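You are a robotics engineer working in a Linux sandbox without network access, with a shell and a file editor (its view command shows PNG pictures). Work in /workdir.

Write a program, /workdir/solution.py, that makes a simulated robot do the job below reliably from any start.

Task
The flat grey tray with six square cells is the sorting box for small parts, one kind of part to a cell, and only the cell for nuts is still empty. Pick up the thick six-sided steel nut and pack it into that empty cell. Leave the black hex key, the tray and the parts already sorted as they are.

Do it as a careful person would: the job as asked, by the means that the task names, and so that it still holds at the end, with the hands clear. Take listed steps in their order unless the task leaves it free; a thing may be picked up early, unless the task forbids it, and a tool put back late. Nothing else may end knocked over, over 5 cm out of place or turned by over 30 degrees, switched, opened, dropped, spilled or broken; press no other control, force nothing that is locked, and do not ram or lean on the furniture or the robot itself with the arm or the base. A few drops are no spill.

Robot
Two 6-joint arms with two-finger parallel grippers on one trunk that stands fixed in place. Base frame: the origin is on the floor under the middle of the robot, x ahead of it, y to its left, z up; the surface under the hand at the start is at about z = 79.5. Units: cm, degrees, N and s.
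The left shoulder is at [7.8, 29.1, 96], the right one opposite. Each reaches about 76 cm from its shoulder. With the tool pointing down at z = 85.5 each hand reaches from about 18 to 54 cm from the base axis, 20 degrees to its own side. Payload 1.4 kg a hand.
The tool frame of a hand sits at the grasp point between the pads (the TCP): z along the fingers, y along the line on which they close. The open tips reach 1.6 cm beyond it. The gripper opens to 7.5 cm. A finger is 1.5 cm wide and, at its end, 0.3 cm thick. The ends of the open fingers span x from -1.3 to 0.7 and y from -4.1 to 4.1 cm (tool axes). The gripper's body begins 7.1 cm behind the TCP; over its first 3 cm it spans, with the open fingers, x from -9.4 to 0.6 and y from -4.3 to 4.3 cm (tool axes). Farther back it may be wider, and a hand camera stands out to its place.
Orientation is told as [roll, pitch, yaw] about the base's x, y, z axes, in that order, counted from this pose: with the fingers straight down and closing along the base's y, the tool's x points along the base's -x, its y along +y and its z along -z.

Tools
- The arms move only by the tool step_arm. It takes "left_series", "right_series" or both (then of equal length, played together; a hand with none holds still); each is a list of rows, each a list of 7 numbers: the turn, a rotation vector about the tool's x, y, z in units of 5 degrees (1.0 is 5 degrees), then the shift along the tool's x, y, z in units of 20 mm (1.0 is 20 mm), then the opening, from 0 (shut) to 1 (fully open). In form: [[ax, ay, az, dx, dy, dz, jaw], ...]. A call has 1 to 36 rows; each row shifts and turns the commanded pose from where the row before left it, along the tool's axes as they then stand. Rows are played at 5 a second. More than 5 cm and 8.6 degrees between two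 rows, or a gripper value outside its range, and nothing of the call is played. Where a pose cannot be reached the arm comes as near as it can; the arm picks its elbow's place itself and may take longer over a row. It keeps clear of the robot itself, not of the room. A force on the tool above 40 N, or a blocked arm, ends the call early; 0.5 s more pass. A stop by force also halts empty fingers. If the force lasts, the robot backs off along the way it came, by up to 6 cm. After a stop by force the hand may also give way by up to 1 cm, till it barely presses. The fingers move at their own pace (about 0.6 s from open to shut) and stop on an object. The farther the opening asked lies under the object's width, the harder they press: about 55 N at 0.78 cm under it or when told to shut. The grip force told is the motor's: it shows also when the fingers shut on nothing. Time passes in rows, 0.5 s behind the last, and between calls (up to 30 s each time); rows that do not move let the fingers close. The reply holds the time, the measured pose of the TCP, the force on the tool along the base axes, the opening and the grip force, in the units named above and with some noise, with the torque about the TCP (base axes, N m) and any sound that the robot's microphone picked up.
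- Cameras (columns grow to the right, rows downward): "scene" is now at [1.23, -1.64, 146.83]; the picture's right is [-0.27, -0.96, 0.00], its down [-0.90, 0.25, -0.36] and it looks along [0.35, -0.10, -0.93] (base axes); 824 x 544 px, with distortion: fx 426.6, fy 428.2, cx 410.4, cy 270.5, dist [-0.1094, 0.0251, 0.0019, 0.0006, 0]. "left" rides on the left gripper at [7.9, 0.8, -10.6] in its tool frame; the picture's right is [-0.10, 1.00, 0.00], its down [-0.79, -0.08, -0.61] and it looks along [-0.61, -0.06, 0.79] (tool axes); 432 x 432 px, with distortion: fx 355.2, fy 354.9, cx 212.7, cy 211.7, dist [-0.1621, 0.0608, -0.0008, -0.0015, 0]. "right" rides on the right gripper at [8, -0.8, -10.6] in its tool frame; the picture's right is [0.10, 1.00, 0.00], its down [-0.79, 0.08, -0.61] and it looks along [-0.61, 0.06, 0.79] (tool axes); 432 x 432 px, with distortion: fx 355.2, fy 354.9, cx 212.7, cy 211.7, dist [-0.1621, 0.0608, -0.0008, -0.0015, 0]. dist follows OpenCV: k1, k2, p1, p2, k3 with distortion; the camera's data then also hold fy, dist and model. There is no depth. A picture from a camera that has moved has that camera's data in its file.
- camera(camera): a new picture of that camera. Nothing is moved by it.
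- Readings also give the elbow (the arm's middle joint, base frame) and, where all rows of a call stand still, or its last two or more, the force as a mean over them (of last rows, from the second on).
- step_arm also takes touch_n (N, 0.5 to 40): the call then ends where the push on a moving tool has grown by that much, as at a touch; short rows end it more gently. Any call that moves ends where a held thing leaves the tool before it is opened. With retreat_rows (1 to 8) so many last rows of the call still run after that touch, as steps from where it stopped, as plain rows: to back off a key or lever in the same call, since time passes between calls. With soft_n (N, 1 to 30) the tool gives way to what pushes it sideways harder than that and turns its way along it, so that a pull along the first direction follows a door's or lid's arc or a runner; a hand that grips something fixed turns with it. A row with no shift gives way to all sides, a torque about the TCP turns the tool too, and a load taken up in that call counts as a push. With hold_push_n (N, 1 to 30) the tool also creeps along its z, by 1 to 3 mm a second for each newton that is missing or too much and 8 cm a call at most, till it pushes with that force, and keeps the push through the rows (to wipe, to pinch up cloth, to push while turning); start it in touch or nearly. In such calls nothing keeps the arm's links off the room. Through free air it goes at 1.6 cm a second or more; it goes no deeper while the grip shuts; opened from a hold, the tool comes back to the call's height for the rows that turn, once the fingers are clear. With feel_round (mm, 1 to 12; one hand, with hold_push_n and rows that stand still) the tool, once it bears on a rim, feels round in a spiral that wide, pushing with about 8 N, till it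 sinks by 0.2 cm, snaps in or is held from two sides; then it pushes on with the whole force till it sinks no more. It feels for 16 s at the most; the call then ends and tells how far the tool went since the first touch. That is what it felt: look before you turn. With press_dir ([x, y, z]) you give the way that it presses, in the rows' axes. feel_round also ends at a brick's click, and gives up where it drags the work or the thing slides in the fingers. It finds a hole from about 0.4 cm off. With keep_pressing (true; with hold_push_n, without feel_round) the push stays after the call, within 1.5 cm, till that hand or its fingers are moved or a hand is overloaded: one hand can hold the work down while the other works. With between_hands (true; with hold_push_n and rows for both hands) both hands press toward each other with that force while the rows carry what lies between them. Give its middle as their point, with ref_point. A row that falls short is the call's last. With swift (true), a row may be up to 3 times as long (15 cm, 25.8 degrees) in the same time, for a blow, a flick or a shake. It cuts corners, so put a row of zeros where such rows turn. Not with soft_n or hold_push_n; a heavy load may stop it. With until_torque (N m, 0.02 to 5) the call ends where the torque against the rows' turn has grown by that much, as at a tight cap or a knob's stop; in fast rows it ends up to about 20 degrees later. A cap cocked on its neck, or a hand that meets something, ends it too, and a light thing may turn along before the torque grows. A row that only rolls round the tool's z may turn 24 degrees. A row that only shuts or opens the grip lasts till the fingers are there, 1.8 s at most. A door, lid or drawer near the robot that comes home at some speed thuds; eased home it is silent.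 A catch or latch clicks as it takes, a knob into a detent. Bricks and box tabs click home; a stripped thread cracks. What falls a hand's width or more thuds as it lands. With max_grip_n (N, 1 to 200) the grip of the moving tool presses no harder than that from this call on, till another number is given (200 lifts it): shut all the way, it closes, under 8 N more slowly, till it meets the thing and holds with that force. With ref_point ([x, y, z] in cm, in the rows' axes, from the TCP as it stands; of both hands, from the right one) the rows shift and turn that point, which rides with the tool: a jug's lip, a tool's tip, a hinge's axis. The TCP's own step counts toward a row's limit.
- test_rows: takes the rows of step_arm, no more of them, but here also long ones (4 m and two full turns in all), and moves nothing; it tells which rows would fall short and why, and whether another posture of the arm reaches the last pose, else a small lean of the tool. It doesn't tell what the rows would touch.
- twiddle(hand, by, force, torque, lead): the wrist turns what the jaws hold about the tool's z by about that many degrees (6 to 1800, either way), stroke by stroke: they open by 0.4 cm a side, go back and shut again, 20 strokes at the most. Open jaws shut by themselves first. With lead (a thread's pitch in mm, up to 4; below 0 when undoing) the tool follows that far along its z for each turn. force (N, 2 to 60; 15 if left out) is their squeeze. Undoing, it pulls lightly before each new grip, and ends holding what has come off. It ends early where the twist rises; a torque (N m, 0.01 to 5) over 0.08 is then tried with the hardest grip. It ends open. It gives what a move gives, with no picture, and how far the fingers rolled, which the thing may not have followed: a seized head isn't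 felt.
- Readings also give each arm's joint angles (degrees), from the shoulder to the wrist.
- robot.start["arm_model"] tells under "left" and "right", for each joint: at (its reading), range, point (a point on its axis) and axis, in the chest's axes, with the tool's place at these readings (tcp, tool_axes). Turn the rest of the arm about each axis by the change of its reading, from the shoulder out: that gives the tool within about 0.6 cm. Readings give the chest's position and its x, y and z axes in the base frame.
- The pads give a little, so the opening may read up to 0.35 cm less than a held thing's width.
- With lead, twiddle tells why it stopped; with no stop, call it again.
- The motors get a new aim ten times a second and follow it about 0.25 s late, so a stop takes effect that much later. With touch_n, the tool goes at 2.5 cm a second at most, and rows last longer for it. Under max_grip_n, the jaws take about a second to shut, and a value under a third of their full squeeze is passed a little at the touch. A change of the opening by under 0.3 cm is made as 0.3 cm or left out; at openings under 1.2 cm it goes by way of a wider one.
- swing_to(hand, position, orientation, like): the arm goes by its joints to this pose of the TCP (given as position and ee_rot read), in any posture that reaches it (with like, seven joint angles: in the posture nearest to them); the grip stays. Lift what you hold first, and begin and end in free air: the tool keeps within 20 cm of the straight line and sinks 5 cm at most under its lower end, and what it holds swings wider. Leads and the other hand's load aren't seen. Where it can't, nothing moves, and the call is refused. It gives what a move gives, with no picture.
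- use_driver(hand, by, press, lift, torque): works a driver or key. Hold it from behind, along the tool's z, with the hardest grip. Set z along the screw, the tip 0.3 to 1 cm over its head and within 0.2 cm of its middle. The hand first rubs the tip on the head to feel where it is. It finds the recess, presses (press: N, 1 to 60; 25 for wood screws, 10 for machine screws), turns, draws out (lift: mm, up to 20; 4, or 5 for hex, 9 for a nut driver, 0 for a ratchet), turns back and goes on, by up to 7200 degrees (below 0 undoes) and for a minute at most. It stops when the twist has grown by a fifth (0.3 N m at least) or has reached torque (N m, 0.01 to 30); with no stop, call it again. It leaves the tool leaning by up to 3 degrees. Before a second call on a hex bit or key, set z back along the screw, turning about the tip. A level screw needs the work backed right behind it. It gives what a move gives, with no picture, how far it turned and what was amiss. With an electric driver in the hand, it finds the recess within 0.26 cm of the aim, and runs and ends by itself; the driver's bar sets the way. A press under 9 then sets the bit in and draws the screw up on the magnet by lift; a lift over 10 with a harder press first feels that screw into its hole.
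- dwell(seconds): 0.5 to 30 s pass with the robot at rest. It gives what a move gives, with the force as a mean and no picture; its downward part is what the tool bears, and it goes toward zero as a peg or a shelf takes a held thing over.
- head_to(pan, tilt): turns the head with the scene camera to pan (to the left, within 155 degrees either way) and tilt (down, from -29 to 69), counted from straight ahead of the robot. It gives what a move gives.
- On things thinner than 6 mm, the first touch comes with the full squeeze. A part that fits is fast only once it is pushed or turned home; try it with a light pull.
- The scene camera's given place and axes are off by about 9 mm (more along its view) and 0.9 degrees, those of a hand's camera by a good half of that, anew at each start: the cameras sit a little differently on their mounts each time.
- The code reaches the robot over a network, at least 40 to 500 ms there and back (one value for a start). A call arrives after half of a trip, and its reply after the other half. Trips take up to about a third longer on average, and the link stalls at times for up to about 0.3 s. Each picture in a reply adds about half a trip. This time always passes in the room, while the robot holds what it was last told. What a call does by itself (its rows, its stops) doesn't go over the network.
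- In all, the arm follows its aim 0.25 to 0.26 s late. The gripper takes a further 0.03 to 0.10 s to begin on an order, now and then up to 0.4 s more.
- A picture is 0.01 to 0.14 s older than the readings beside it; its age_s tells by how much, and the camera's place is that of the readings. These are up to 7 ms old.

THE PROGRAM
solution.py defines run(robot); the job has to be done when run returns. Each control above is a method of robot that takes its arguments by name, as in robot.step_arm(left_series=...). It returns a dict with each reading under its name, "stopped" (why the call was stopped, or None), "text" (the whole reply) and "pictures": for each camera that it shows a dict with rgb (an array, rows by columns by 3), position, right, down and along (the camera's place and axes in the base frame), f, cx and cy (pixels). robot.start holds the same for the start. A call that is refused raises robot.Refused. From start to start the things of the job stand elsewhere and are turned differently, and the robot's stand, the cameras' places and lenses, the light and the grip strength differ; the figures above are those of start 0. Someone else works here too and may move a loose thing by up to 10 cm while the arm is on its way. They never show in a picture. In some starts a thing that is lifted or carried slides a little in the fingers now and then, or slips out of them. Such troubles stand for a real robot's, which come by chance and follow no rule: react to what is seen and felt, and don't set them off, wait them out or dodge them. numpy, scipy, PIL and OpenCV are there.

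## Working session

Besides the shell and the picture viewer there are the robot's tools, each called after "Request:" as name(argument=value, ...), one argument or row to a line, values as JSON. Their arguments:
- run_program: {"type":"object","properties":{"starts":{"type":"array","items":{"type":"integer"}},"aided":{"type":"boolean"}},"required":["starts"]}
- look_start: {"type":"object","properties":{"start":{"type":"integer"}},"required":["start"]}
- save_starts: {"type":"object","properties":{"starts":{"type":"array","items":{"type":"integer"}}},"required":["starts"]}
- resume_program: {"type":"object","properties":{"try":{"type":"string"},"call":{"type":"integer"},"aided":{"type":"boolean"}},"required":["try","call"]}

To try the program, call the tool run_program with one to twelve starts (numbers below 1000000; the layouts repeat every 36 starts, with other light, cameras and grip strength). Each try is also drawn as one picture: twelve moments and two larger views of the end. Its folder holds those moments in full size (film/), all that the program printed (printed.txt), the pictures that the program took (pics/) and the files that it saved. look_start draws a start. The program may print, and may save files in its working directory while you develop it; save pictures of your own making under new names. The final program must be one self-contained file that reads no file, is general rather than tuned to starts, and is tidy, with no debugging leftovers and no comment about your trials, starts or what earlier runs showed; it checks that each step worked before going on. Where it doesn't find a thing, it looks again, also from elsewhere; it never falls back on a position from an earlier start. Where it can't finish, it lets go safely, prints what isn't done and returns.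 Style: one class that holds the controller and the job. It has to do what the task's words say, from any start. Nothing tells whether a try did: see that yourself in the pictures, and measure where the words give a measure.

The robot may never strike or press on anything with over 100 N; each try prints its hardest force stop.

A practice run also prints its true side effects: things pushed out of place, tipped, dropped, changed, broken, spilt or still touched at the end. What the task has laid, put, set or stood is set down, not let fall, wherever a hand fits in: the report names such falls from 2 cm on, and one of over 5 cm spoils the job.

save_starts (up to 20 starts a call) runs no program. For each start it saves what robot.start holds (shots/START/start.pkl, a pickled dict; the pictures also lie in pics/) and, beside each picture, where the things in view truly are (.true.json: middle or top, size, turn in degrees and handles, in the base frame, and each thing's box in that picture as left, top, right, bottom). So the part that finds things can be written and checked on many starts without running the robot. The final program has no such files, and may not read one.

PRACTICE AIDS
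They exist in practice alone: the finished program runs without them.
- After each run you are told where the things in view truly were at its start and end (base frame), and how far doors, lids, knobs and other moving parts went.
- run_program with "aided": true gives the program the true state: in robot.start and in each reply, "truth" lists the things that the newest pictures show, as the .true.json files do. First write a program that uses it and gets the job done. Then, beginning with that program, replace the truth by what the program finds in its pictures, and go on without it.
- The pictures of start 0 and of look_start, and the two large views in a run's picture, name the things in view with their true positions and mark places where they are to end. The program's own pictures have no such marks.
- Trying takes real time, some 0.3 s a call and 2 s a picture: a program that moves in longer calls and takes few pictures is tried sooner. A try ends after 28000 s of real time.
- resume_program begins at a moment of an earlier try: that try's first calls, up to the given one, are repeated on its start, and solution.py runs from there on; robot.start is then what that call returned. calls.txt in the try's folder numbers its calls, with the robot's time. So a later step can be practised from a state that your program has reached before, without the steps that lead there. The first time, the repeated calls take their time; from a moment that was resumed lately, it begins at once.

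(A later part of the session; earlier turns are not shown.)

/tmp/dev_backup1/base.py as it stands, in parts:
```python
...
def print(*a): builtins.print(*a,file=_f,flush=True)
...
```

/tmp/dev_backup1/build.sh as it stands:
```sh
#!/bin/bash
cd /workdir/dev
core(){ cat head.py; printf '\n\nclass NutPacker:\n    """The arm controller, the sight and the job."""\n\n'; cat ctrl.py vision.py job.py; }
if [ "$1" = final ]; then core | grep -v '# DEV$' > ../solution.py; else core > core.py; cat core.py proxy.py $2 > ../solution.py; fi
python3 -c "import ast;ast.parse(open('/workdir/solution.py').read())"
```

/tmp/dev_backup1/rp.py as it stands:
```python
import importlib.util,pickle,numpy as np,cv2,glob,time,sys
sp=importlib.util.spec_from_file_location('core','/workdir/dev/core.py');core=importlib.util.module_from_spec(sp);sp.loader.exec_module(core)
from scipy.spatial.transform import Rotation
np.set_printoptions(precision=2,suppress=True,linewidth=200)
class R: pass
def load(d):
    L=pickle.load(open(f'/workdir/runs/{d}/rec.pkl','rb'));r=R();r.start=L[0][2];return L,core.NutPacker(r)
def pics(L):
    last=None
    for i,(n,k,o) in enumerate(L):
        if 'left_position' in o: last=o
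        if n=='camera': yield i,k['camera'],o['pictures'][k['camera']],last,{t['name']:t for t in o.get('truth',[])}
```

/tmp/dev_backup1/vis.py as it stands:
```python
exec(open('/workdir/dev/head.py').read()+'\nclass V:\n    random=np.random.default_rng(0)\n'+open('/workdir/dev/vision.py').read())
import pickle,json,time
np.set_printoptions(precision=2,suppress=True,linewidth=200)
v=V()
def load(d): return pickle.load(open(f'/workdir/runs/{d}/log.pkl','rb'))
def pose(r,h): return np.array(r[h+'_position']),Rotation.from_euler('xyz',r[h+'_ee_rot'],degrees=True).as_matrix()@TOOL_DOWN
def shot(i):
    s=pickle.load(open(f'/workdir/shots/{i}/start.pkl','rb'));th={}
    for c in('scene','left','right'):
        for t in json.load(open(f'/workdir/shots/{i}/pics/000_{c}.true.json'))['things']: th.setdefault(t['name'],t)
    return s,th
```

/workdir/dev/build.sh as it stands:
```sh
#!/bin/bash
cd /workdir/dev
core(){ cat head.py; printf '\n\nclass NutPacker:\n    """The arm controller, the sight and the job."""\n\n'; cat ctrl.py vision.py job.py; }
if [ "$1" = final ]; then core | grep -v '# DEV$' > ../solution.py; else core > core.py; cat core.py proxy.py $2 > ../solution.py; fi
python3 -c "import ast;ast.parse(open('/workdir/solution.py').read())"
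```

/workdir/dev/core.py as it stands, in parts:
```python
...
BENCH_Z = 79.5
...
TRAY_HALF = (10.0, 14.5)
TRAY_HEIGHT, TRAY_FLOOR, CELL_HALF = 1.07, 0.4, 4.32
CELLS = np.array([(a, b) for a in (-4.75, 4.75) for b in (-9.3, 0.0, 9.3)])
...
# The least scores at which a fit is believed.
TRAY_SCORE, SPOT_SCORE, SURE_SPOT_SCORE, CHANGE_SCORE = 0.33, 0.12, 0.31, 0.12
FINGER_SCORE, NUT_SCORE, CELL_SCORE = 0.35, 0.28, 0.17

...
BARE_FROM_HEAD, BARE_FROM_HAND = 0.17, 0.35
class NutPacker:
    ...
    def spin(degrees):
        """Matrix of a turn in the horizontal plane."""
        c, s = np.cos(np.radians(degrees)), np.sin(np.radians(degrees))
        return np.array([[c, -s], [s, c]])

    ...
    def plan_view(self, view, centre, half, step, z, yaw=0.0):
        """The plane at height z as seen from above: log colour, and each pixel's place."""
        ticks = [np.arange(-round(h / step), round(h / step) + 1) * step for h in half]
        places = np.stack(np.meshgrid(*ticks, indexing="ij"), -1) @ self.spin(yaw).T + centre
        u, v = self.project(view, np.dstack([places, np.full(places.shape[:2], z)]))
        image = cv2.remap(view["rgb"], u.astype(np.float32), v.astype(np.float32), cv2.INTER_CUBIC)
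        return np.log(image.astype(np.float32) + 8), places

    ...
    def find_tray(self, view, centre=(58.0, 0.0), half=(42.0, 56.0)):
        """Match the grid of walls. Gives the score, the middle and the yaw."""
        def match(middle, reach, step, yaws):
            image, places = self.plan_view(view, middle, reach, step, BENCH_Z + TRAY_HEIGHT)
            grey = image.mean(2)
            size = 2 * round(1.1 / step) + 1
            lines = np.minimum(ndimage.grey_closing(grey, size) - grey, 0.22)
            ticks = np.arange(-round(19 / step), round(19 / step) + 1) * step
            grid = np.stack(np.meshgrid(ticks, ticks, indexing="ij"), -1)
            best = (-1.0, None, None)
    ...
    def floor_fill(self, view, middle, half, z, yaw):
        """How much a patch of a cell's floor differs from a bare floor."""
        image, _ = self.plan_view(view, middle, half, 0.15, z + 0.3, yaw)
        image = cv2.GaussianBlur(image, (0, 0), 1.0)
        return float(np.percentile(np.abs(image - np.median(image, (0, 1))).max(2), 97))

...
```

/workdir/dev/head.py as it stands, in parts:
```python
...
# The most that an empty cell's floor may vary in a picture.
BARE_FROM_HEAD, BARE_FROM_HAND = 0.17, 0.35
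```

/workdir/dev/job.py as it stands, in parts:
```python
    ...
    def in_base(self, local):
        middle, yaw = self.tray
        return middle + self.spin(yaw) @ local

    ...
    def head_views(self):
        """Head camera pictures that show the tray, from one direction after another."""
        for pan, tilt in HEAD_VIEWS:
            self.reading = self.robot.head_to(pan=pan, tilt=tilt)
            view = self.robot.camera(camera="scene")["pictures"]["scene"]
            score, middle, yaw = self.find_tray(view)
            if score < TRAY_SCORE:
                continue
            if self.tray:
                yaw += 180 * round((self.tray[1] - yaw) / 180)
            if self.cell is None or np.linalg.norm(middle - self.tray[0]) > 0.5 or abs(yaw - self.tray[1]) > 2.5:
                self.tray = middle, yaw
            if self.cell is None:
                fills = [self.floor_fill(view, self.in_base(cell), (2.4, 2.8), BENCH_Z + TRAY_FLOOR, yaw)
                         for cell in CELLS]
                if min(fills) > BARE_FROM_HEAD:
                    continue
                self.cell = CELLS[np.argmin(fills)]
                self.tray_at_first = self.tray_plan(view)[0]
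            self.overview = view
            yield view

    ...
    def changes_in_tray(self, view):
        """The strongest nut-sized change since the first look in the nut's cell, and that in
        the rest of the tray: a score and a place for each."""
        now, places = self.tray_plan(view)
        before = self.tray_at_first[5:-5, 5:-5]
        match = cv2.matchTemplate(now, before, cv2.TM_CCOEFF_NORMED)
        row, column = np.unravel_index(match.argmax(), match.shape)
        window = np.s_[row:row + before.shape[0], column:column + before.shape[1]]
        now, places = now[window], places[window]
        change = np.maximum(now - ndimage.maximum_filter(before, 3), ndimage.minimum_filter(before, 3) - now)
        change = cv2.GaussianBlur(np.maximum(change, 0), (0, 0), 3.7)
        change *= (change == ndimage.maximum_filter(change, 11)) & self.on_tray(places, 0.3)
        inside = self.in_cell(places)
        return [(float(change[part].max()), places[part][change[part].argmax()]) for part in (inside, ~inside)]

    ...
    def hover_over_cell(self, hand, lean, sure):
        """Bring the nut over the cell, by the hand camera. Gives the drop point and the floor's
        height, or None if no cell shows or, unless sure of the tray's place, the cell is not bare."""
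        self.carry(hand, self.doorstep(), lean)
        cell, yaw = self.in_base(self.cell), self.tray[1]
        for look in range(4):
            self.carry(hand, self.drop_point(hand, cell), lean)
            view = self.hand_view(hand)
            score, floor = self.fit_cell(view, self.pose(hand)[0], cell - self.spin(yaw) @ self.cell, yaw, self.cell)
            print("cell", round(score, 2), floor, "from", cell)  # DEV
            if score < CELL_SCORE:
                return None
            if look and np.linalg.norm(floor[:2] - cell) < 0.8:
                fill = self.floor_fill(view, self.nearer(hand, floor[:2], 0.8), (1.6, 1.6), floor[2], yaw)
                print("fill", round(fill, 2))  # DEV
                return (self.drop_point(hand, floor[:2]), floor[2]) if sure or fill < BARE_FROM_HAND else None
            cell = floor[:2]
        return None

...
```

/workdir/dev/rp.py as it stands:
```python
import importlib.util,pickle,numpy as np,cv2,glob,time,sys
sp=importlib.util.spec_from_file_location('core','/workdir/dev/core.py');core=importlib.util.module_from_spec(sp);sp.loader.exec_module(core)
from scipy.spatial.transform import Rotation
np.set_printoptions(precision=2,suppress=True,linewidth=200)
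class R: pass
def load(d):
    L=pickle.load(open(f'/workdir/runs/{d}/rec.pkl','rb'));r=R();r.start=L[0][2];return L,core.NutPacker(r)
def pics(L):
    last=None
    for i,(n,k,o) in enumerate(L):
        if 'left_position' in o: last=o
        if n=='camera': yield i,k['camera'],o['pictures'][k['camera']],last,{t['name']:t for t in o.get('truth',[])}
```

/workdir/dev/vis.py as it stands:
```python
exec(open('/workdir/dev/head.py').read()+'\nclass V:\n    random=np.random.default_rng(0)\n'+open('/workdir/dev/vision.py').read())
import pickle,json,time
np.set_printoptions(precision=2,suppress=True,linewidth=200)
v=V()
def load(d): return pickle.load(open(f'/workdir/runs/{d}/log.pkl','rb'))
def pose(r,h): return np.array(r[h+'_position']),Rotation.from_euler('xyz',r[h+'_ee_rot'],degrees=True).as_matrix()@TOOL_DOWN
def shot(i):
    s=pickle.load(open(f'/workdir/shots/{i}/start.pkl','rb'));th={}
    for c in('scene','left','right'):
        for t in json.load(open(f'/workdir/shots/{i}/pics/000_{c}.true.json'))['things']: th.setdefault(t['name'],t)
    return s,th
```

View /workdir/runs/008_start15/film.png

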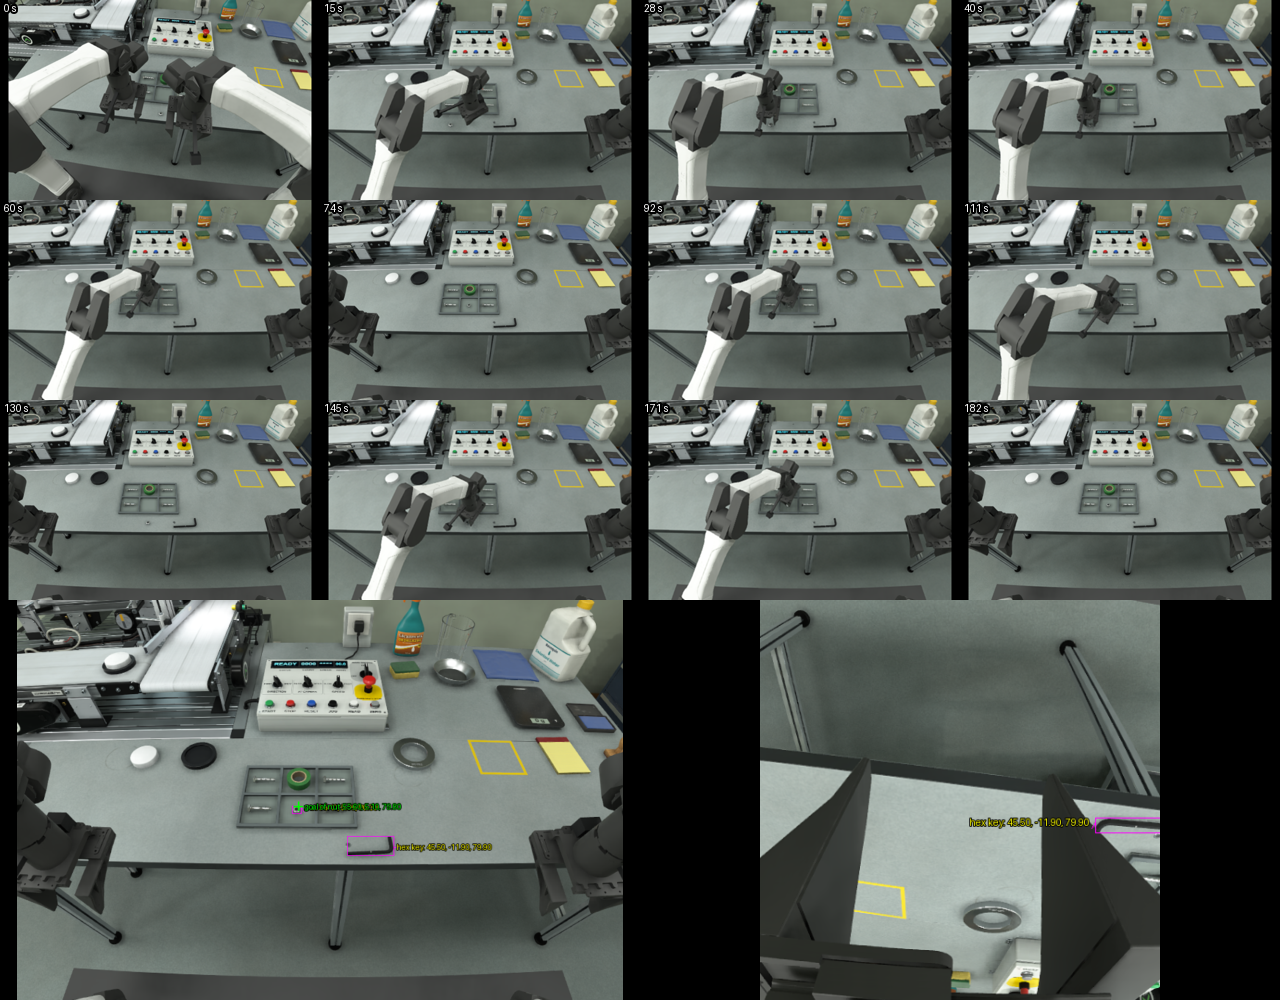

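```bash
cd /workdir/dev && grep survey ../runs/008_start15/out.txt; cat > t12.py <<'E'
from rp import *
from core import *
L,P=load('008_start15');ims=[]
for i,c,p,last,tr in pics(L):
    if c!='scene': continue
    print(i,P.find_tray(p),P.find_tray(p,(58,4.6),(18,18)))
    image,places=P.plan_view(p,(56,4.6),(22,22),0.4,BENCH_Z+1.07)
    grey=image.mean(2);lines=np.minimum(ndimage.grey_closing(grey,7)-grey,0.22)
    ims.append(cv2.resize(np.vstack([np.exp(grey)-8,lines/0.22*255]),None,fx=3,fy=3,interpolation=0))
cv2.imwrite('/tmp/a.png',np.hstack(ims))
E
python3 t12.py
```

```text
survey [43.35  5.4 ] (array([58. ,  4.6]), 0.0) [-4.75  0.  ]
survey [43.5  13.05] (array([58. ,  4.6]), 0.0) [-4.75  0.  ]
survey [51.25  4.4 ] (array([48.4,  4.4]), 0.0) [-4.75  0.  ]
survey [44.55  5.25] (array([58.2,  4.8]), 0.0) [-4.75  0.  ]
survey [54.15  5.4 ] (array([58.2,  4.8]), 0.0) [-4.75  0.  ]
3 (0.49505485942207017, array([58. ,  4.6]), 0.0) (0.49505485942207017, array([58. ,  4.6]), 0.0)
11 (0.49066442595413584, array([58. ,  4.6]), 0.0) (0.49066442595413584, array([58. ,  4.6]), 0.0)
46 (0.49330077220666774, array([48.4,  4.4]), 0.0) (0.4979108154206661, array([58. ,  4.4]), 0.0)
82 (0.48928323202611257, array([58.2,  4.8]), 0.0) (0.48928323202611257, array([58.2,  4.8]), 0.0)
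117 (0.4866078715273518, array([58.2,  4.8]), -0.5) (0.4866078715273518, array([58.2,  4.8]), -0.5)[ WARN:0@8.854] global loadsave.cpp:1063 imwrite_ Unsupported depth image for selected encoder is fallbacked to CV_8U.
```

View /tmp/a.png

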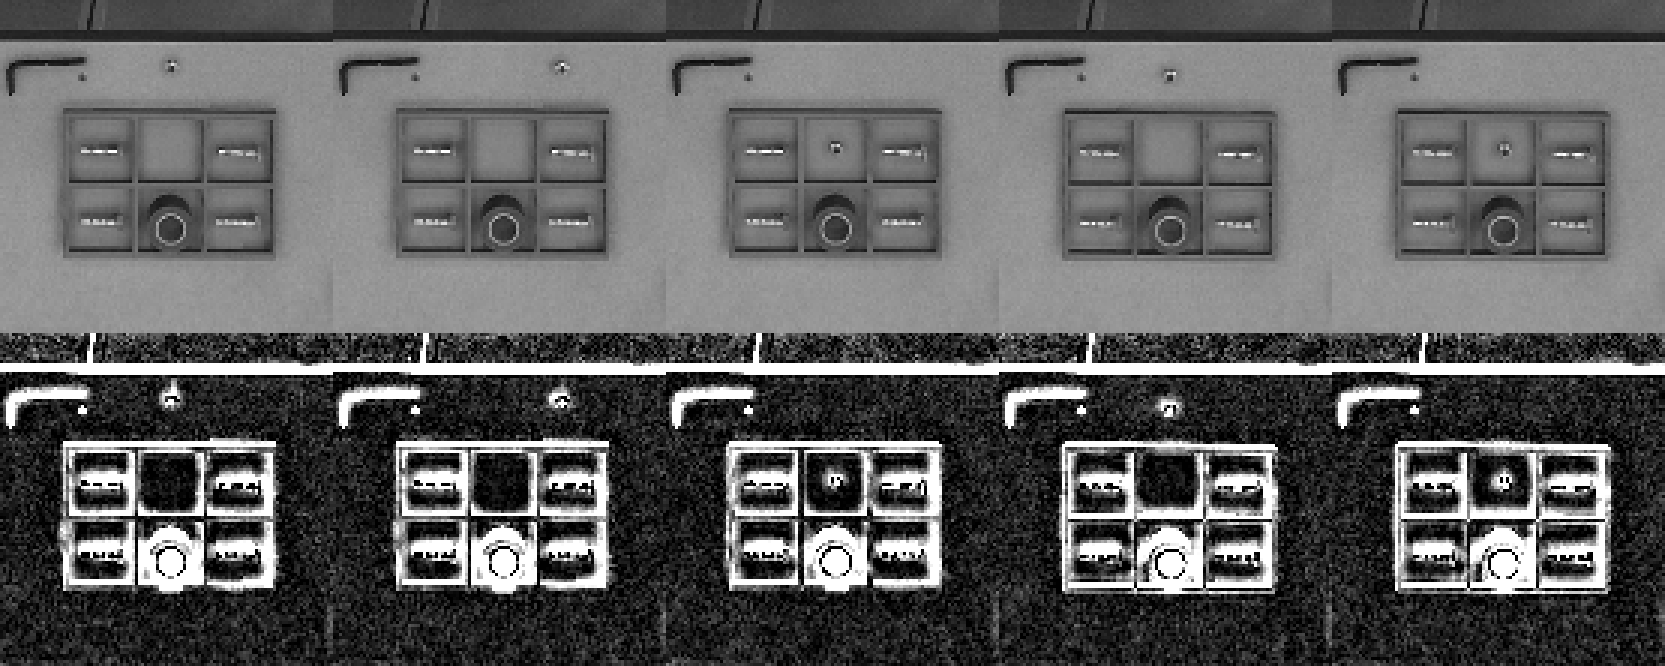

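```bash
cd /workdir/dev && cat > t13.py <<'E'
from rp import *
from core import *
import os,json
L,P=load('008_start15')
def match(self,view,middle, reach, step, yaws):
    image, places = self.plan_view(view, middle, reach, step, BENCH_Z + TRAY_HEIGHT)
    grey = image.mean(2)
    size = 2 * round(1.1 / step) + 1
    lines = np.minimum(ndimage.grey_closing(grey, size) - grey, 0.22)
    near=ndimage.maximum_filter(np.clip(lines/0.07-1,0,1),2*round(0.5/step)+1)
    ticks = np.arange(-round(19 / step), round(19 / step) + 1) * step
    grid = np.stack(np.meshgrid(ticks, ticks, indexing="ij"), -1)
    S=[];C=[]
    for yaw in yaws:
        local = grid @ self.spin(yaw)
        outside = (np.abs(local) - TRAY_HALF).max(-1)
        in_cell = (CELL_HALF - np.abs(local[..., None, :] - CELLS).max(-1)).max(-1)
        walls = np.clip(0.5 - np.maximum(outside, in_cell) / step, 0, 1)
        used = (outside < 1.5) & (in_cell < 1.5)
        kernel = ((walls - walls[used].mean()) * used).astype(np.float32)
        mean_of = (used / used.sum()).astype(np.float32)
        spread = cv2.filter2D(lines ** 2, -1, mean_of) - cv2.filter2D(lines, -1, mean_of) ** 2
        score = cv2.filter2D(lines, -1, kernel) / np.sqrt(np.maximum(spread, 1e-3) * used.sum() * (kernel ** 2).sum())
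        cov=cv2.filter2D(near,-1,(walls/walls.sum()).astype(np.float32))
        rim = round(15 / step)
        S.append(score[rim:-rim, rim:-rim]);C.append(cov[rim:-rim, rim:-rim])
    return np.array(S),np.array(C),places[rim:-rim, rim:-rim]
items=[]
for d in sorted(os.listdir('../runs')):
    if d[:3] in('007','008'):
        L,_=load(d)
        for i,c,p,last,tr in pics(L):
            if c=='scene':
                w=tr.get('middle front tray well') or {t['name']:t for t in L[0][2]['truth']}['middle front tray well']
                items.append((d,p,np.array(w['top'][:2])+[4.7,0]));break
from vis import shot
for i in range(0,40):
    s,th=shot(i);items.append((f'shot{i}',s['pictures']['scene'],np.array(th['middle front tray well']['top'][:2])+[4.7,0]))
yaws=np.arange(-90,90,3)
for d,p,w in items:
    S,C,pl=match(P,p,(58.,0.),(42.,56.),0.4,yaws)
    good=(np.linalg.norm(pl-w,axis=2)<4.3)[None]&(np.abs(yaws)<7)[:,None,None]
    print(d,*[f'{(S*C**k)[good].max():.2f}/{(S*C**k)[~good].max():.2f}' for k in (0,2,3,5)],C[good][S[good].argmax()].round(2))
E
python3 t13.py | column -c 200
```

```text
bash: column: command not found
Exception ignored on flushing sys.stdout:
BrokenPipeError: [Errno 32] Broken pipe
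```

```bash
cd /workdir/dev && python3 t13.py | paste - - 
```

```text
007_start0 0.47/0.37 0.41/0.18 0.38/0.13 0.35/0.07 0.93	007_start1 0.61/0.43 0.60/0.22 0.60/0.16 0.59/0.09 0.99
007_start10 0.59/0.46 0.51/0.23 0.48/0.17 0.44/0.09 0.93	007_start11 0.41/0.36 0.38/0.20 0.37/0.16 0.34/0.10 0.96
007_start2 0.51/0.35 0.51/0.21 0.51/0.17 0.51/0.11 1.0	007_start3 0.61/0.43 0.61/0.24 0.61/0.18 0.61/0.10 1.0
007_start4 0.65/0.46 0.61/0.21 0.58/0.16 0.55/0.09 0.97	007_start5 0.50/0.37 0.49/0.16 0.49/0.12 0.48/0.06 0.99
007_start6 0.57/0.44 0.55/0.22 0.54/0.18 0.53/0.13 0.98	007_start7 0.50/0.38 0.48/0.19 0.47/0.15 0.45/0.10 0.98
007_start8 0.57/0.46 0.54/0.25 0.52/0.21 0.49/0.14 0.97	007_start9 0.57/0.38 0.56/0.22 0.55/0.18 0.54/0.12 0.99
008_start11 0.41/0.36 0.38/0.20 0.37/0.16 0.34/0.10 0.96	008_start12 0.57/0.43 0.54/0.22 0.52/0.17 0.49/0.12 0.97
008_start13 0.57/0.41 0.56/0.22 0.55/0.18 0.53/0.12 0.99	008_start14 0.56/0.44 0.53/0.22 0.52/0.17 0.49/0.11 0.97
008_start15 0.47/0.46 0.43/0.31 0.42/0.26 0.41/0.18 0.95	008_start16 0.57/0.42 0.55/0.27 0.53/0.22 0.51/0.16 0.98
008_start17 0.55/0.40 0.53/0.25 0.52/0.21 0.51/0.15 0.98	008_start18 0.52/0.39 0.48/0.20 0.47/0.16 0.44/0.09 0.97
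008_start19 0.57/0.44 0.54/0.28 0.53/0.22 0.50/0.14 0.97	008_start20 0.56/0.38 0.54/0.18 0.53/0.12 0.52/0.06 0.98
008_start6 0.55/0.41 0.53/0.21 0.52/0.16 0.50/0.10 0.98	008_start7 0.50/0.38 0.46/0.25 0.44/0.22 0.41/0.16 0.96
shot0 0.43/0.33 0.39/0.22 0.37/0.18 0.33/0.12 0.95	shot1 0.34/0.33 0.21/0.15 0.17/0.10 0.10/0.05 0.79
shot2 0.42/0.38 0.37/0.26 0.35/0.22 0.32/0.15 0.95	shot3 0.38/0.37 0.31/0.31 0.28/0.29 0.23/0.25 0.91
shot4 0.40/0.33 0.27/0.20 0.22/0.16 0.14/0.10 0.81	shot5 0.24/0.28 0.12/0.12 0.09/0.09 0.05/0.05 0.71
shot6 0.33/0.30 0.26/0.17 0.23/0.13 0.18/0.09 0.88	shot7 0.40/0.34 0.36/0.19 0.34/0.15 0.32/0.11 0.94
shot8 0.29/0.28 0.14/0.10 0.10/0.07 0.05/0.03 0.69	shot9 0.25/0.24 0.19/0.16 0.17/0.15 0.13/0.12 0.88
shot10 0.43/0.39 0.31/0.24 0.26/0.19 0.19/0.12 0.85	shot11 0.34/0.31 0.29/0.22 0.27/0.19 0.24/0.14 0.91
shot12 0.36/0.36 0.20/0.21 0.15/0.16 0.09/0.09 0.75	shot13 0.36/0.38 0.28/0.28 0.24/0.24 0.19/0.18 0.88
shot14 0.32/0.30 0.23/0.17 0.20/0.13 0.14/0.09 0.85	shot15 0.26/0.33 0.22/0.27 0.20/0.24 0.17/0.19 0.91
shot16 0.32/0.32 0.18/0.21 0.13/0.17 0.07/0.11 0.75	shot17 0.37/0.30 0.31/0.21 0.28/0.18 0.23/0.13 0.91
shot18 0.30/0.30 0.18/0.21 0.14/0.18 0.09/0.12 0.78	shot19 0.26/0.28 0.15/0.10 0.11/0.07 0.06/0.03 0.76
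shot20 0.35/0.34 0.25/0.17 0.21/0.12 0.15/0.06 0.85	shot21 0.48/0.43 0.42/0.29 0.40/0.25 0.36/0.18 0.94
shot22 0.48/0.40 0.36/0.21 0.31/0.15 0.23/0.10 0.87	shot23 0.45/0.39 0.41/0.26 0.39/0.21 0.36/0.16 0.95
shot24 0.44/0.39 0.33/0.25 0.29/0.21 0.22/0.15 0.87	shot25 0.35/0.36 0.26/0.25 0.23/0.20 0.17/0.14 0.85
shot26 0.37/0.46 0.24/0.29 0.19/0.23 0.13/0.15 0.8	shot27 0.31/0.34 0.20/0.14 0.16/0.09 0.11/0.04 0.81
shot28 0.43/0.32 0.39/0.21 0.37/0.17 0.33/0.12 0.95	shot29 0.27/0.31 0.16/0.14 0.13/0.11 0.08/0.06 0.78
shot30 0.52/0.38 0.49/0.24 0.48/0.21 0.45/0.15 0.97	shot31 0.39/0.32 0.33/0.21 0.30/0.17 0.25/0.12 0.91
shot32 0.34/0.28 0.26/0.19 0.23/0.15 0.18/0.10 0.89	shot33 0.25/0.26 0.19/0.18 0.17/0.16 0.13/0.11 0.88
shot34 0.29/0.30 0.18/0.14 0.14/0.10 0.09/0.06 0.78	shot35 0.30/0.27 0.17/0.15 0.13/0.11 0.08/0.06 0.76
shot36 0.34/0.31 0.24/0.20 0.20/0.16 0.14/0.10 0.83	shot37 0.20/0.27 0.13/0.17 0.10/0.14 0.07/0.10 0.8
shot38 0.49/0.41 0.40/0.32 0.36/0.28 0.29/0.22 0.9	shot39 0.56/0.42 0.52/0.24 0.50/0.19 0.46/0.14 0.96
```

```bash
cd /workdir/dev && python3 - <<'E'
def sub(f,a,b):
    s=open(f).read(); assert s.count(a)==1,(f,a,s.count(a)); open(f,'w').write(s.replace(a,b))
sub('vision.py','''        """Match the grid of walls. Gives the score, the middle and the yaw."""''','''        """Match the grid of walls, all of which must show. Gives the score, the middle and the yaw."""''')
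sub('vision.py','''grey, 0.22)
''','''grey, 0.22)
            near_line = ndimage.maximum_filter(np.clip(lines / 0.07 - 1, 0, 1), 2 * round(0.45 / step) + 1)
''')
sub('vision.py','''                rim = round(15 / step)
''','''                score *= cv2.filter2D(near_line, -1, (walls / walls.sum()).astype(np.float32)) ** 4
                rim = round(15 / step)
''')
sub('head.py','CHANGE_SCORE = 0.33,','CHANGE_SCORE = 0.23,')
sub('head.py','0.35, 0.28, 0.17','0.35, 0.28, 0.21')
sub('job.py','''                if min(fills) > BARE_FROM_HEAD:''','''                if sum(fill < BARE_FROM_HEAD for fill in fills) != 1:''')
sub('job.py','np.linalg.norm(floor[:2] - cell) < 0.8:','np.linalg.norm(floor[:2] - cell) < 1.0:')
E
./build.sh dev; cat > t14.py <<'E'
from rp import *
from core import *
for d in sys.argv[1:]:
    L,P=load(d);o=[]
    for i,c,p,last,tr in pics(L):
        if c=='scene':
            s,m,y=P.find_tray(p);P.tray=m,y
            if not o: f=sorted(round(P.floor_fill(p,P.in_base(cell),(2.4,2.8),BENCH_Z+TRAY_FLOOR,y),2) for cell in CELLS)[:2]
            o.append(f'{s:.2f} {m[0]:.1f},{m[1]:.1f},{y}')
    print(d,f,' | '.join(o[:5]))
E
python3 t14.py $(cd ../runs; ls -d 007* 008*)
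```

```text
007_start0 [0.04, 0.41] 0.42 52.6,4.0,0.0 | 0.42 52.6,4.0,0.0 | 0.42 52.6,4.0,0.0
007_start1 [0.05, 0.41] 0.60 56.8,-2.0,-0.5 | 0.61 56.8,-2.0,-0.5
007_start10 [0.05, 0.38] 0.53 59.6,2.2,0.0 | 0.54 59.6,2.2,0.0
007_start11 [0.06, 0.44] 0.40 62.6,-5.6,-0.5 | 0.36 62.2,-6.4,-0.5 | 0.37 62.6,-6.0,-0.5 | 0.38 62.6,-6.0,-0.5 | 0.37 62.6,-6.0,-0.5
007_start2 [0.04, 0.47] 0.53 55.2,4.4,0.0 | 0.54 55.2,4.4,0.0
007_start3 [0.04, 0.4] 0.60 63.8,0.4,0.0 | 0.61 63.6,0.4,0.0
007_start4 [0.04, 0.39] 0.63 63.8,-4.0,0.5 | 0.63 63.8,-4.0,0.5
007_start5 [0.04, 0.4] 0.51 57.8,-3.2,-0.5 | 0.52 57.8,-3.2,-0.5
007_start6 [0.04, 0.4] 0.53 67.6,-11.4,0.0 | 0.53 67.6,-11.6,0.0 | 0.53 67.4,-10.8,0.0 | 0.52 67.6,-11.6,-0.5 | 0.51 67.6,-11.6,-0.5
007_start7 [0.05, 0.45] 0.47 69.2,-10.8,0.0 | 0.48 69.2,-10.8,0.0
007_start8 [0.05, 0.39] 0.55 69.4,-3.2,0.0 | 0.56 69.4,-3.2,0.0
007_start9 [0.05, 0.46] 0.53 60.2,-7.2,0.0 | 0.55 60.2,-7.2,0.0
008_start11 [0.06, 0.44] 0.40 62.6,-5.6,-0.5 | 0.39 62.6,-5.6,-0.5
008_start12 [0.05, 0.4] 0.55 70.2,-12.4,0.5 | 0.54 70.2,-12.4,0.5
008_start13 [0.05, 0.43] 0.56 59.4,-0.8,0.5 | 0.58 59.4,-1.0,0.5 | 0.57 59.4,-1.0,0.5
008_start14 [0.05, 0.41] 0.58 64.2,-2.6,1.5 | 0.57 64.2,-2.6,1.5
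008_start15 [0.05, 0.51] 0.47 58.0,4.8,0.0 | 0.47 58.0,4.8,0.0 | 0.48 58.0,4.6,0.0 | 0.47 58.2,4.8,0.0 | 0.47 58.2,4.8,0.0
008_start16 [0.06, 0.45] 0.60 66.2,2.4,0.0 | 0.60 66.2,2.4,0.0
008_start17 [0.06, 0.48] 0.57 65.8,0.4,0.0 | 0.54 66.0,0.4,0.5
008_start18 [0.04, 0.39] 0.50 65.6,-10.2,0.0 | 0.50 65.6,-10.2,0.0
008_start19 [0.04, 0.41] 0.58 66.0,5.4,0.5 | 0.58 66.0,5.4,0.5
008_start20 [0.05, 0.43] 0.58 60.4,-6.8,-1.5 | 0.57 60.4,-6.8,-1.5
008_start6 [0.04, 0.46] 0.51 67.6,-11.6,-0.5 | 0.52 67.6,-11.6,-0.5
008_start7 [0.05, 0.44] 0.45 69.2,-10.8,0.5 | 0.47 69.2,-10.8,0.5
```

```bash
cd /workdir/dev && sed -i 's/self.tray_at_first\[5:-5, 5:-5\]/self.tray_at_first[10:-10, 10:-10]/' job.py && sed -i 's/BARE_FROM_HAND = 0.17, 0.35/BARE_FROM_HAND = 0.2, 0.35/' head.py && ./build.sh dev && grep -n "10:-10" job.py && grep -n BARE head.py
```

```text
68:        before = self.tray_at_first[10:-10, 10:-10]
40:BARE_FROM_HEAD, BARE_FROM_HAND = 0.2, 0.35
```

Request:
run_program(
  starts=[21,22,23,24,25,26,27,28,29,30,31,32],
  aided=true,
)

```text
start 21: the program ran to its end; ended at 65 s after 49 calls; force stops 0; side effects: none; picture: runs/009_start21/film.png
truly, at the start (base frame, cm): nut middle [41.8, 4.3, 79.9], turned -166.0 degrees; middle front tray well top [50.4, 0.0, 79.8], turned -90.0 degrees; hex key middle [39.5, -22.2, 79.9], turned -15.0 degrees; bolt middle [50.3, -9.2, 80.8], turned -90.0 degrees; bolt middle [50.4, 9.4, 80.8], turned -90.0 degrees; six-well puck tray middle [55.1, 0.0, 80.1], turned -90.0 degrees; bolt middle [59.9, -9.2, 80.8], turned -90.0 degrees; bolt middle [59.9, 9.2, 80.8], turned -90.0 degrees; insulating tape middle [59.9, 0.0, 80.8], turned -90.0 degrees; puck carrier middle [64.5, 29.0, 80.1], turned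 -90.0 degrees; ring gauge middle [65.5, -32.0, 80.2], turned -90.0 degrees
truly, at the end (base frame, cm): nut middle [50.2, -0.2, 80.3], turned -148.0 degrees; middle front tray well top [50.4, 0.0, 79.8], turned -90.0 degrees; hex key middle [39.5, -22.2, 79.9], turned -15.0 degrees; bolt middle [50.3, -9.2, 80.8], turned -90.0 degrees; bolt middle [50.4, 9.4, 80.8], turned -90.0 degrees
truly, parts that move: stop button slides from 0 (shut) to 4 (open) mm: -0 at the start, -0 to -0 on the way, -0 at the end; reset button slides from 0 (shut) to 4 (open) mm: -0 at the start, -0 to -0 on the way, -0 at the end; start button slides from 0 (shut) to 4 (open) mm: -0 at the start, -0 to -0 on the way, -0 at the end; jog button slides from 0 (shut) to 4 (open) mm: -0 at the start, -0 to -0 on the way, -0 at the end; read button slides from 0 (shut) to 4 (open) mm: -0 at the start, -0 to -0 on the way, -0 at the end

start 22: the program ran to its end; ended at 70 s after 44 calls; force stops 0; side effects: none; picture: runs/009_start22/film.png
truly, at the start (base frame, cm): nut middle [42.6, 9.3, 79.9], turned -166.0 degrees; middle front tray well top [57.6, 5.0, 79.8], turned -90.0 degrees; hex key middle [46.3, -12.9, 79.9], turned -97.0 degrees; bolt middle [57.6, 14.4, 80.8], turned -90.0 degrees; bolt middle [57.5, -4.2, 80.8], turned -90.0 degrees; six-well puck tray middle [62.3, 5.0, 80.1], turned -90.0 degrees; bolt middle [67.1, 14.2, 80.8], turned -90.0 degrees; insulating tape middle [67.1, 5.0, 80.8], turned -90.0 degrees
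truly, at the end (base frame, cm): nut middle [57.3, 5.3, 80.3], turned 151.0 degrees; middle front tray well top [57.6, 5.0, 79.8], turned -90.0 degrees; hex key middle [46.3, -12.9, 79.9], turned -97.0 degrees
truly, parts that move: start button slides from 0 (shut) to 4 (open) mm: -0 at the start, -0 to -0 on the way, -0 at the end; stop button slides from 0 (shut) to 4 (open) mm: -0 at the start, -0 to -0 on the way, -0 at the end; reset button slides from 0 (shut) to 4 (open) mm: -0 at the start, -0 to -0 on the way, -0 at the end; jog button slides from 0 (shut) to 4 (open) mm: -0 at the start, -0 to -0 on the way, -0 at the end; read button slides from 0 (shut) to 4 (open) mm: -0 at the start, -0 to -0 on the way, -0 at the end

start 23: the program ran to its end; ended at 56 s after 38 calls; force stops 0; side effects: none; picture: runs/009_start23/film.png
truly, at the start (base frame, cm): nut middle [42.8, -0.9, 79.9], turned -9.0 degrees; middle front tray well top [55.7, 0.0, 79.8], turned -90.0 degrees; hex key middle [41.8, -11.9, 79.9], turned -125.0 degrees; bolt middle [55.6, -9.2, 80.8], turned -90.0 degrees; bolt middle [55.7, 9.4, 80.8], turned -90.0 degrees; six-well puck tray middle [60.4, 0.0, 80.1], turned -90.0 degrees; bolt middle [65.2, -9.2, 80.8], turned -90.0 degrees; bolt middle [65.2, 9.2, 80.8], turned -90.0 degrees; insulating tape middle [65.2, 0.0, 80.8], turned -90.0 degrees
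truly, at the end (base frame, cm): nut middle [55.4, 0.4, 80.3], turned 28.0 degrees; middle front tray well top [55.7, 0.0, 79.8], turned -90.0 degrees; hex key middle [41.8, -11.9, 79.9], turned -125.0 degrees
truly, parts that move: stop button slides from 0 (shut) to 4 (open) mm: -0 at the start, -0 to -0 on the way, -0 at the end; reset button slides from 0 (shut) to 4 (open) mm: -0 at the start, -0 to -0 on the way, -0 at the end; start button slides from 0 (shut) to 4 (open) mm: -0 at the start, -0 to -0 on the way, -0 at the end; jog button slides from 0 (shut) to 4 (open) mm: -0 at the start, -0 to -0 on the way, -0 at the end; read button slides from 0 (shut) to 4 (open) mm: -0 at the start, -0 to -0 on the way, -0 at the end

start 24: the program ran to its end; ended at 71 s after 46 calls; force stops 0; side effects: none; picture: runs/009_start24/film.png
truly, at the start (base frame, cm): nut middle [35.9, 6.9, 79.9], turned -75.0 degrees; middle front tray well top [49.5, 0.0, 79.8], turned -90.0 degrees; hex key middle [35.0, -19.6, 79.9], turned -80.0 degrees; bolt middle [49.5, 9.4, 80.8], turned -90.0 degrees; bolt middle [49.4, -9.2, 80.8], turned -90.0 degrees; six-well puck tray middle [54.2, 0.0, 80.1], turned -90.0 degrees; bolt middle [59.0, 9.2, 80.8], turned -90.0 degrees; insulating tape middle [59.0, 0.0, 80.8], turned -90.0 degrees; bolt middle [59.0, -9.2, 80.8], turned -90.0 degrees; puck carrier middle [64.5, 29.0, 80.1], turned -90.0 degrees
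truly, at the end (base frame, cm): nut middle [49.4, 0.1, 80.3], turned -95.0 degrees; middle front tray well top [49.5, 0.0, 79.8], turned -90.0 degrees; hex key middle [35.0, -19.6, 79.9], turned -80.0 degrees; bolt middle [49.5, 9.4, 80.8], turned -90.0 degrees; bolt middle [49.4, -9.3, 80.8], turned -90.0 degrees
truly, parts that move: start button slides from 0 (shut) to 4 (open) mm: -0 at the start, -0 to -0 on the way, -0 at the end; stop button slides from 0 (shut) to 4 (open) mm: -0 at the start, -0 to -0 on the way, -0 at the end; reset button slides from 0 (shut) to 4 (open) mm: -0 at the start, -0 to -0 on the way, -0 at the end; jog button slides from 0 (shut) to 4 (open) mm: -0 at the start, -0 to -0 on the way, -0 at the end; read button slides from 0 (shut) to 4 (open) mm: -0 at the start, -0 to -0 on the way, -0 at the end

start 25: the program ran to its end; ended at 57 s after 47 calls; force stops 0; side effects: none; picture: runs/009_start25/film.png
truly, at the start (base frame, cm): nut middle [55.8, 19.4, 79.9], turned 179.0 degrees; middle front tray well top [65.3, 4.8, 79.8], turned -90.0 degrees; hex key middle [55.6, -14.1, 79.9], turned -97.0 degrees; bolt middle [65.2, -4.4, 80.8], turned -90.0 degrees; bolt middle [65.3, 14.2, 80.8], turned -90.0 degrees
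truly, at the end (base frame, cm): nut middle [65.3, 5.4, 80.3], turned 161.0 degrees; middle front tray well top [65.3, 4.8, 79.8], turned -90.0 degrees; hex key middle [55.6, -14.1, 79.9], turned -97.0 degrees
truly, parts that move: start button slides from 0 (shut) to 4 (open) mm: -0 at the start, -0 to -0 on the way, -0 at the end; stop button slides from 0 (shut) to 4 (open) mm: -0 at the start, -0 to -0 on the way, -0 at the end; reset button slides from 0 (shut) to 4 (open) mm: -0 at the start, -0 to -0 on the way, -0 at the end; jog button slides from 0 (shut) to 4 (open) mm: -0 at the start, -0 to -0 on the way, -0 at the end; direction switch turns from -30 (shut) to 30 (open) degrees: -30 at the start, -30 to -30 on the way, -30 at the end; read button slides from 0 (shut) to 4 (open) mm: -0 at the start, -0 to -0 on the way, -0 at the end; zero button slides from 0 (shut) to 4 (open) mm: -0 at the start, -0 to -0 on the way, -0 at the end

start 26: the program ran to its end; ended at 72 s after 53 calls; force stops 0; side effects: none; picture: runs/009_start26/film.png
truly, at the start (base frame, cm): nut middle [46.6, 15.4, 79.9], turned -39.0 degrees; middle front tray well top [60.4, 0.0, 79.8], turned -90.0 degrees; hex key middle [49.0, -8.3, 79.9], turned 119.0 degrees; bolt middle [60.4, 9.4, 80.8], turned -90.0 degrees; bolt middle [60.3, -9.2, 80.8], turned -90.0 degrees; bolt middle [69.9, 9.2, 80.8], turned -90.0 degrees; six-well puck tray middle [65.1, 0.0, 80.1], turned -90.0 degrees
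truly, at the end (base frame, cm): nut middle [59.5, -0.5, 80.3], turned -29.0 degrees; middle front tray well top [60.4, 0.0, 79.8], turned -90.0 degrees; hex key middle [49.0, -8.3, 79.9], turned 119.0 degrees
truly, parts that move: start button slides from 0 (shut) to 4 (open) mm: -0 at the start, -0 to -0 on the way, -0 at the end; stop button slides from 0 (shut) to 4 (open) mm: -0 at the start, -0 to -0 on the way, -0 at the end; reset button slides from 0 (shut) to 4 (open) mm: -0 at the start, -0 to -0 on the way, -0 at the end; jog button slides from 0 (shut) to 4 (open) mm: -0 at the start, -0 to -0 on the way, -0 at the end; read button slides from 0 (shut) to 4 (open) mm: -0 at the start, -0 to -0 on the way, -0 at the end

start 27: the program ran to its end; ended at 52 s after 39 calls; force stops 0; side effects: none; picture: runs/009_start27/film.png
truly, at the start (base frame, cm): nut middle [38.3, 8.9, 79.9], turned 153.0 degrees; middle front tray well top [46.2, 0.0, 79.8], turned -90.0 degrees; hex key middle [34.2, -10.6, 79.9], turned 103.0 degrees; bolt middle [46.1, -9.2, 80.8], turned -90.0 degrees; bolt middle [46.2, 9.4, 80.8], turned -90.0 degrees; six-well puck tray middle [50.9, 0.0, 80.1], turned -90.0 degrees; bolt middle [55.7, -9.2, 80.8], turned -90.0 degrees; insulating tape middle [55.7, 0.0, 80.8], turned -90.0 degrees; bolt middle [55.7, 9.2, 80.8], turned -90.0 degrees
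truly, at the end (base frame, cm): nut middle [45.6, 0.1, 80.3], turned 141.0 degrees; middle front tray well top [46.2, -0.1, 79.8], turned -90.0 degrees; hex key middle [34.2, -10.6, 79.9], turned 103.0 degrees; bolt middle [46.2, 9.3, 80.8], turned -90.0 degrees; bolt middle [46.1, -9.3, 80.8], turned -90.0 degrees
truly, parts that move: start button slides from 0 (shut) to 4 (open) mm: -0 at the start, -0 to -0 on the way, -0 at the end; stop button slides from 0 (shut) to 4 (open) mm: -0 at the start, -0 to -0 on the way, -0 at the end; reset button slides from 0 (shut) to 4 (open) mm: -0 at the start, -0 to -0 on the way, -0 at the end; jog button slides from 0 (shut) to 4 (open) mm: -0 at the start, -0 to -0 on the way, -0 at the end; read button slides from 0 (shut) to 4 (open) mm: -0 at the start, -0 to -0 on the way, -0 at the end

start 28: the program ran to its end; ended at 48 s after 38 calls; force stops 0; side effects: none; picture: runs/009_start28/film.png
truly, at the start (base frame, cm): nut middle [40.5, 13.2, 79.9], turned 94.0 degrees; middle front tray well top [55.1, 0.0, 79.8], turned -90.0 degrees; hex key middle [43.2, 4.0, 79.9], turned 108.0 degrees; bolt middle [55.0, -9.2, 80.8], turned -90.0 degrees; bolt middle [55.1, 9.4, 80.8], turned -90.0 degrees; six-well puck tray middle [59.8, 0.0, 80.1], turned -90.0 degrees; bolt middle [64.6, -9.2, 80.8], turned -90.0 degrees; insulating tape middle [64.6, 0.0, 80.8], turned -90.0 degrees; bolt middle [64.6, 9.2, 80.8], turned -90.0 degrees
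truly, at the end (base frame, cm): nut middle [54.9, 0.4, 80.3], turned 93.0 degrees; middle front tray well top [55.1, 0.0, 79.8], turned -90.0 degrees; hex key middle [43.2, 4.0, 79.9], turned 108.0 degrees
truly, parts that move: start button slides from 0 (shut) to 4 (open) mm: -0 at the start, -0 to -0 on the way, -0 at the end; stop button slides from 0 (shut) to 4 (open) mm: -0 at the start, -0 to -0 on the way, -0 at the end; reset button slides from 0 (shut) to 4 (open) mm: -0 at the start, -0 to -0 on the way, -0 at the end; jog button slides from 0 (shut) to 4 (open) mm: -0 at the start, -0 to -0 on the way, -0 at the end; read button slides from 0 (shut) to 4 (open) mm: -0 at the start, -0 to -0 on the way, -0 at the end

start 29: the program ran to its end; ended at 57 s after 49 calls; force stops 0; side effects: none; picture: runs/009_start29/film.png
truly, at the start (base frame, cm): nut middle [39.2, 12.7, 79.9], turned 89.0 degrees; middle front tray well top [47.4, -5.0, 79.8], turned -90.0 degrees; hex key middle [35.0, -10.0, 79.9], turned -144.0 degrees; bolt middle [47.4, 4.4, 80.8], turned -90.0 degrees; bolt middle [47.3, -14.2, 80.8], turned -90.0 degrees; six-well puck tray middle [52.1, -5.0, 80.1], turned -90.0 degrees; bolt middle [56.9, 4.2, 80.8], turned -90.0 degrees; insulating tape middle [56.9, -5.0, 80.8], turned -90.0 degrees; bolt middle [56.9, -14.2, 80.8], turned -90.0 degrees; puck carrier middle [64.5, 24.0, 80.1], turned -90.0 degrees
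truly, at the end (base frame, cm): nut middle [47.5, -5.0, 80.3], turned 76.0 degrees; middle front tray well top [47.4, -5.0, 79.8], turned -90.0 degrees; hex key middle [35.0, -10.0, 79.9], turned -144.0 degrees; bolt middle [47.3, -14.2, 80.8], turned -90.0 degrees; bolt middle [47.4, 4.4, 80.8], turned -90.0 degrees
truly, parts that move: start button slides from 0 (shut) to 4 (open) mm: -0 at the start, -0 to -0 on the way, -0 at the end; stop button slides from 0 (shut) to 4 (open) mm: -0 at the start, -0 to -0 on the way, -0 at the end; reset button slides from 0 (shut) to 4 (open) mm: -0 at the start, -0 to -0 on the way, -0 at the end; jog button slides from 0 (shut) to 4 (open) mm: -0 at the start, -0 to -0 on the way, -0 at the end; read button slides from 0 (shut) to 4 (open) mm: -0 at the start, -0 to -0 on the way, -0 at the end

start 30: the program ran to its end; ended at 67 s after 38 calls; force stops 0; side effects: none; picture: runs/009_start30/film.png
truly, at the start (base frame, cm): nut middle [38.3, 0.0, 79.9], turned -46.0 degrees; middle front tray well top [60.3, 4.3, 79.8], turned -90.0 degrees; hex key middle [45.3, -12.4, 79.9], turned 121.0 degrees; bolt middle [60.2, -4.9, 80.8], turned -90.0 degrees; bolt middle [60.3, 13.7, 80.8], turned -90.0 degrees; six-well puck tray middle [65.0, 4.3, 80.1], turned -90.0 degrees; bolt middle [69.8, -4.9, 80.8], turned -90.0 degrees
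truly, at the end (base frame, cm): nut middle [60.5, 4.6, 80.3], turned -22.0 degrees; middle front tray well top [60.3, 4.3, 79.8], turned -90.0 degrees; hex key middle [45.3, -12.4, 79.9], turned 121.0 degrees
truly, parts that move: stop button slides from 0 (shut) to 4 (open) mm: -0 at the start, -0 to -0 on the way, -0 at the end; start button slides from 0 (shut) to 4 (open) mm: -0 at the start, -0 to -0 on the way, -0 at the end; reset button slides from 0 (shut) to 4 (open) mm: -0 at the start, -0 to -0 on the way, -0 at the end; jog button slides from 0 (shut) to 4 (open) mm: -0 at the start, -0 to -0 on the way, -0 at the end; read button slides from 0 (shut) to 4 (open) mm: -0 at the start, -0 to -0 on the way, -0 at the end; direction switch turns from -30 (shut) to 30 (open) degrees: -30 at the start, -30 to -30 on the way, -30 at the end

start 31: the program ran to its end; ended at 52 s after 36 calls; force stops 0; side effects: none; picture: runs/009_start31/film.png
truly, at the start (base frame, cm): nut middle [42.9, 0.5, 79.9], turned 20.0 degrees; middle front tray well top [65.3, 6.2, 79.8], turned -90.0 degrees; hex key middle [47.5, -5.4, 79.9], turned -11.0 degrees; bolt middle [65.3, 15.6, 80.8], turned -90.0 degrees; bolt middle [65.2, -3.0, 80.8], turned -90.0 degrees
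truly, at the end (base frame, cm): nut middle [65.2, 6.7, 80.3], turned 38.0 degrees; middle front tray well top [65.3, 6.2, 79.8], turned -90.0 degrees; hex key middle [47.5, -5.4, 79.9], turned -11.0 degrees
truly, parts that move: stop button slides from 0 (shut) to 4 (open) mm: -0 at the start, -0 to -0 on the way, -0 at the end; start button slides from 0 (shut) to 4 (open) mm: -0 at the start, -0 to -0 on the way, -0 at the end; reset button slides from 0 (shut) to 4 (open) mm: -0 at the start, -0 to -0 on the way, -0 at the end; jog button slides from 0 (shut) to 4 (open) mm: -0 at the start, -0 to -0 on the way, -0 at the end; read button slides from 0 (shut) to 4 (open) mm: -0 at the start, -0 to -0 on the way, -0 at the end; direction switch turns from -30 (shut) to 30 (open) degrees: -30 at the start, -30 to -30 on the way, -30 at the end

start 32: the program ran to its end; ended at 54 s after 38 calls; force stops 0; side effects: none; picture: runs/009_start32/film.png
truly, at the start (base frame, cm): nut middle [39.4, -13.3, 79.9], turned -28.0 degrees; middle front tray well top [51.2, -5.0, 79.8], turned -90.0 degrees; hex key middle [40.4, -22.0, 79.9], turned 103.0 degrees; bolt middle [51.1, -14.2, 80.8], turned -90.0 degrees; bolt middle [51.2, 4.4, 80.8], turned -90.0 degrees; six-well puck tray middle [55.9, -5.0, 80.1], turned -90.0 degrees; bolt middle [60.7, -14.2, 80.8], turned -90.0 degrees; insulating tape middle [60.7, -5.0, 80.8], turned -90.0 degrees; bolt middle [60.7, 4.2, 80.8], turned -90.0 degrees
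truly, at the end (base frame, cm): nut middle [51.1, -5.1, 80.3], turned -32.0 degrees; middle front tray well top [51.2, -5.0, 79.8], turned -90.0 degrees; hex key middle [40.4, -22.0, 79.9], turned 103.0 degrees; bolt middle [51.1, -14.2, 80.8], turned -90.0 degrees
truly, parts that move: jog button slides from 0 (shut) to 4 (open) mm: -0 at the start, -0 to -0 on the way, -0 at the end; stop button slides from 0 (shut) to 4 (open) mm: -0 at the start, -0 to -0 on the way, -0 at the end; reset button slides from 0 (shut) to 4 (open) mm: -0 at the start, -0 to -0 on the way, -0 at the end; start button slides from 0 (shut) to 4 (open) mm: -0 at the start, -0 to -0 on the way, -0 at the end; read button slides from 0 (shut) to 4 (open) mm: -0 at the start, -0 to -0 on the way, -0 at the end
```

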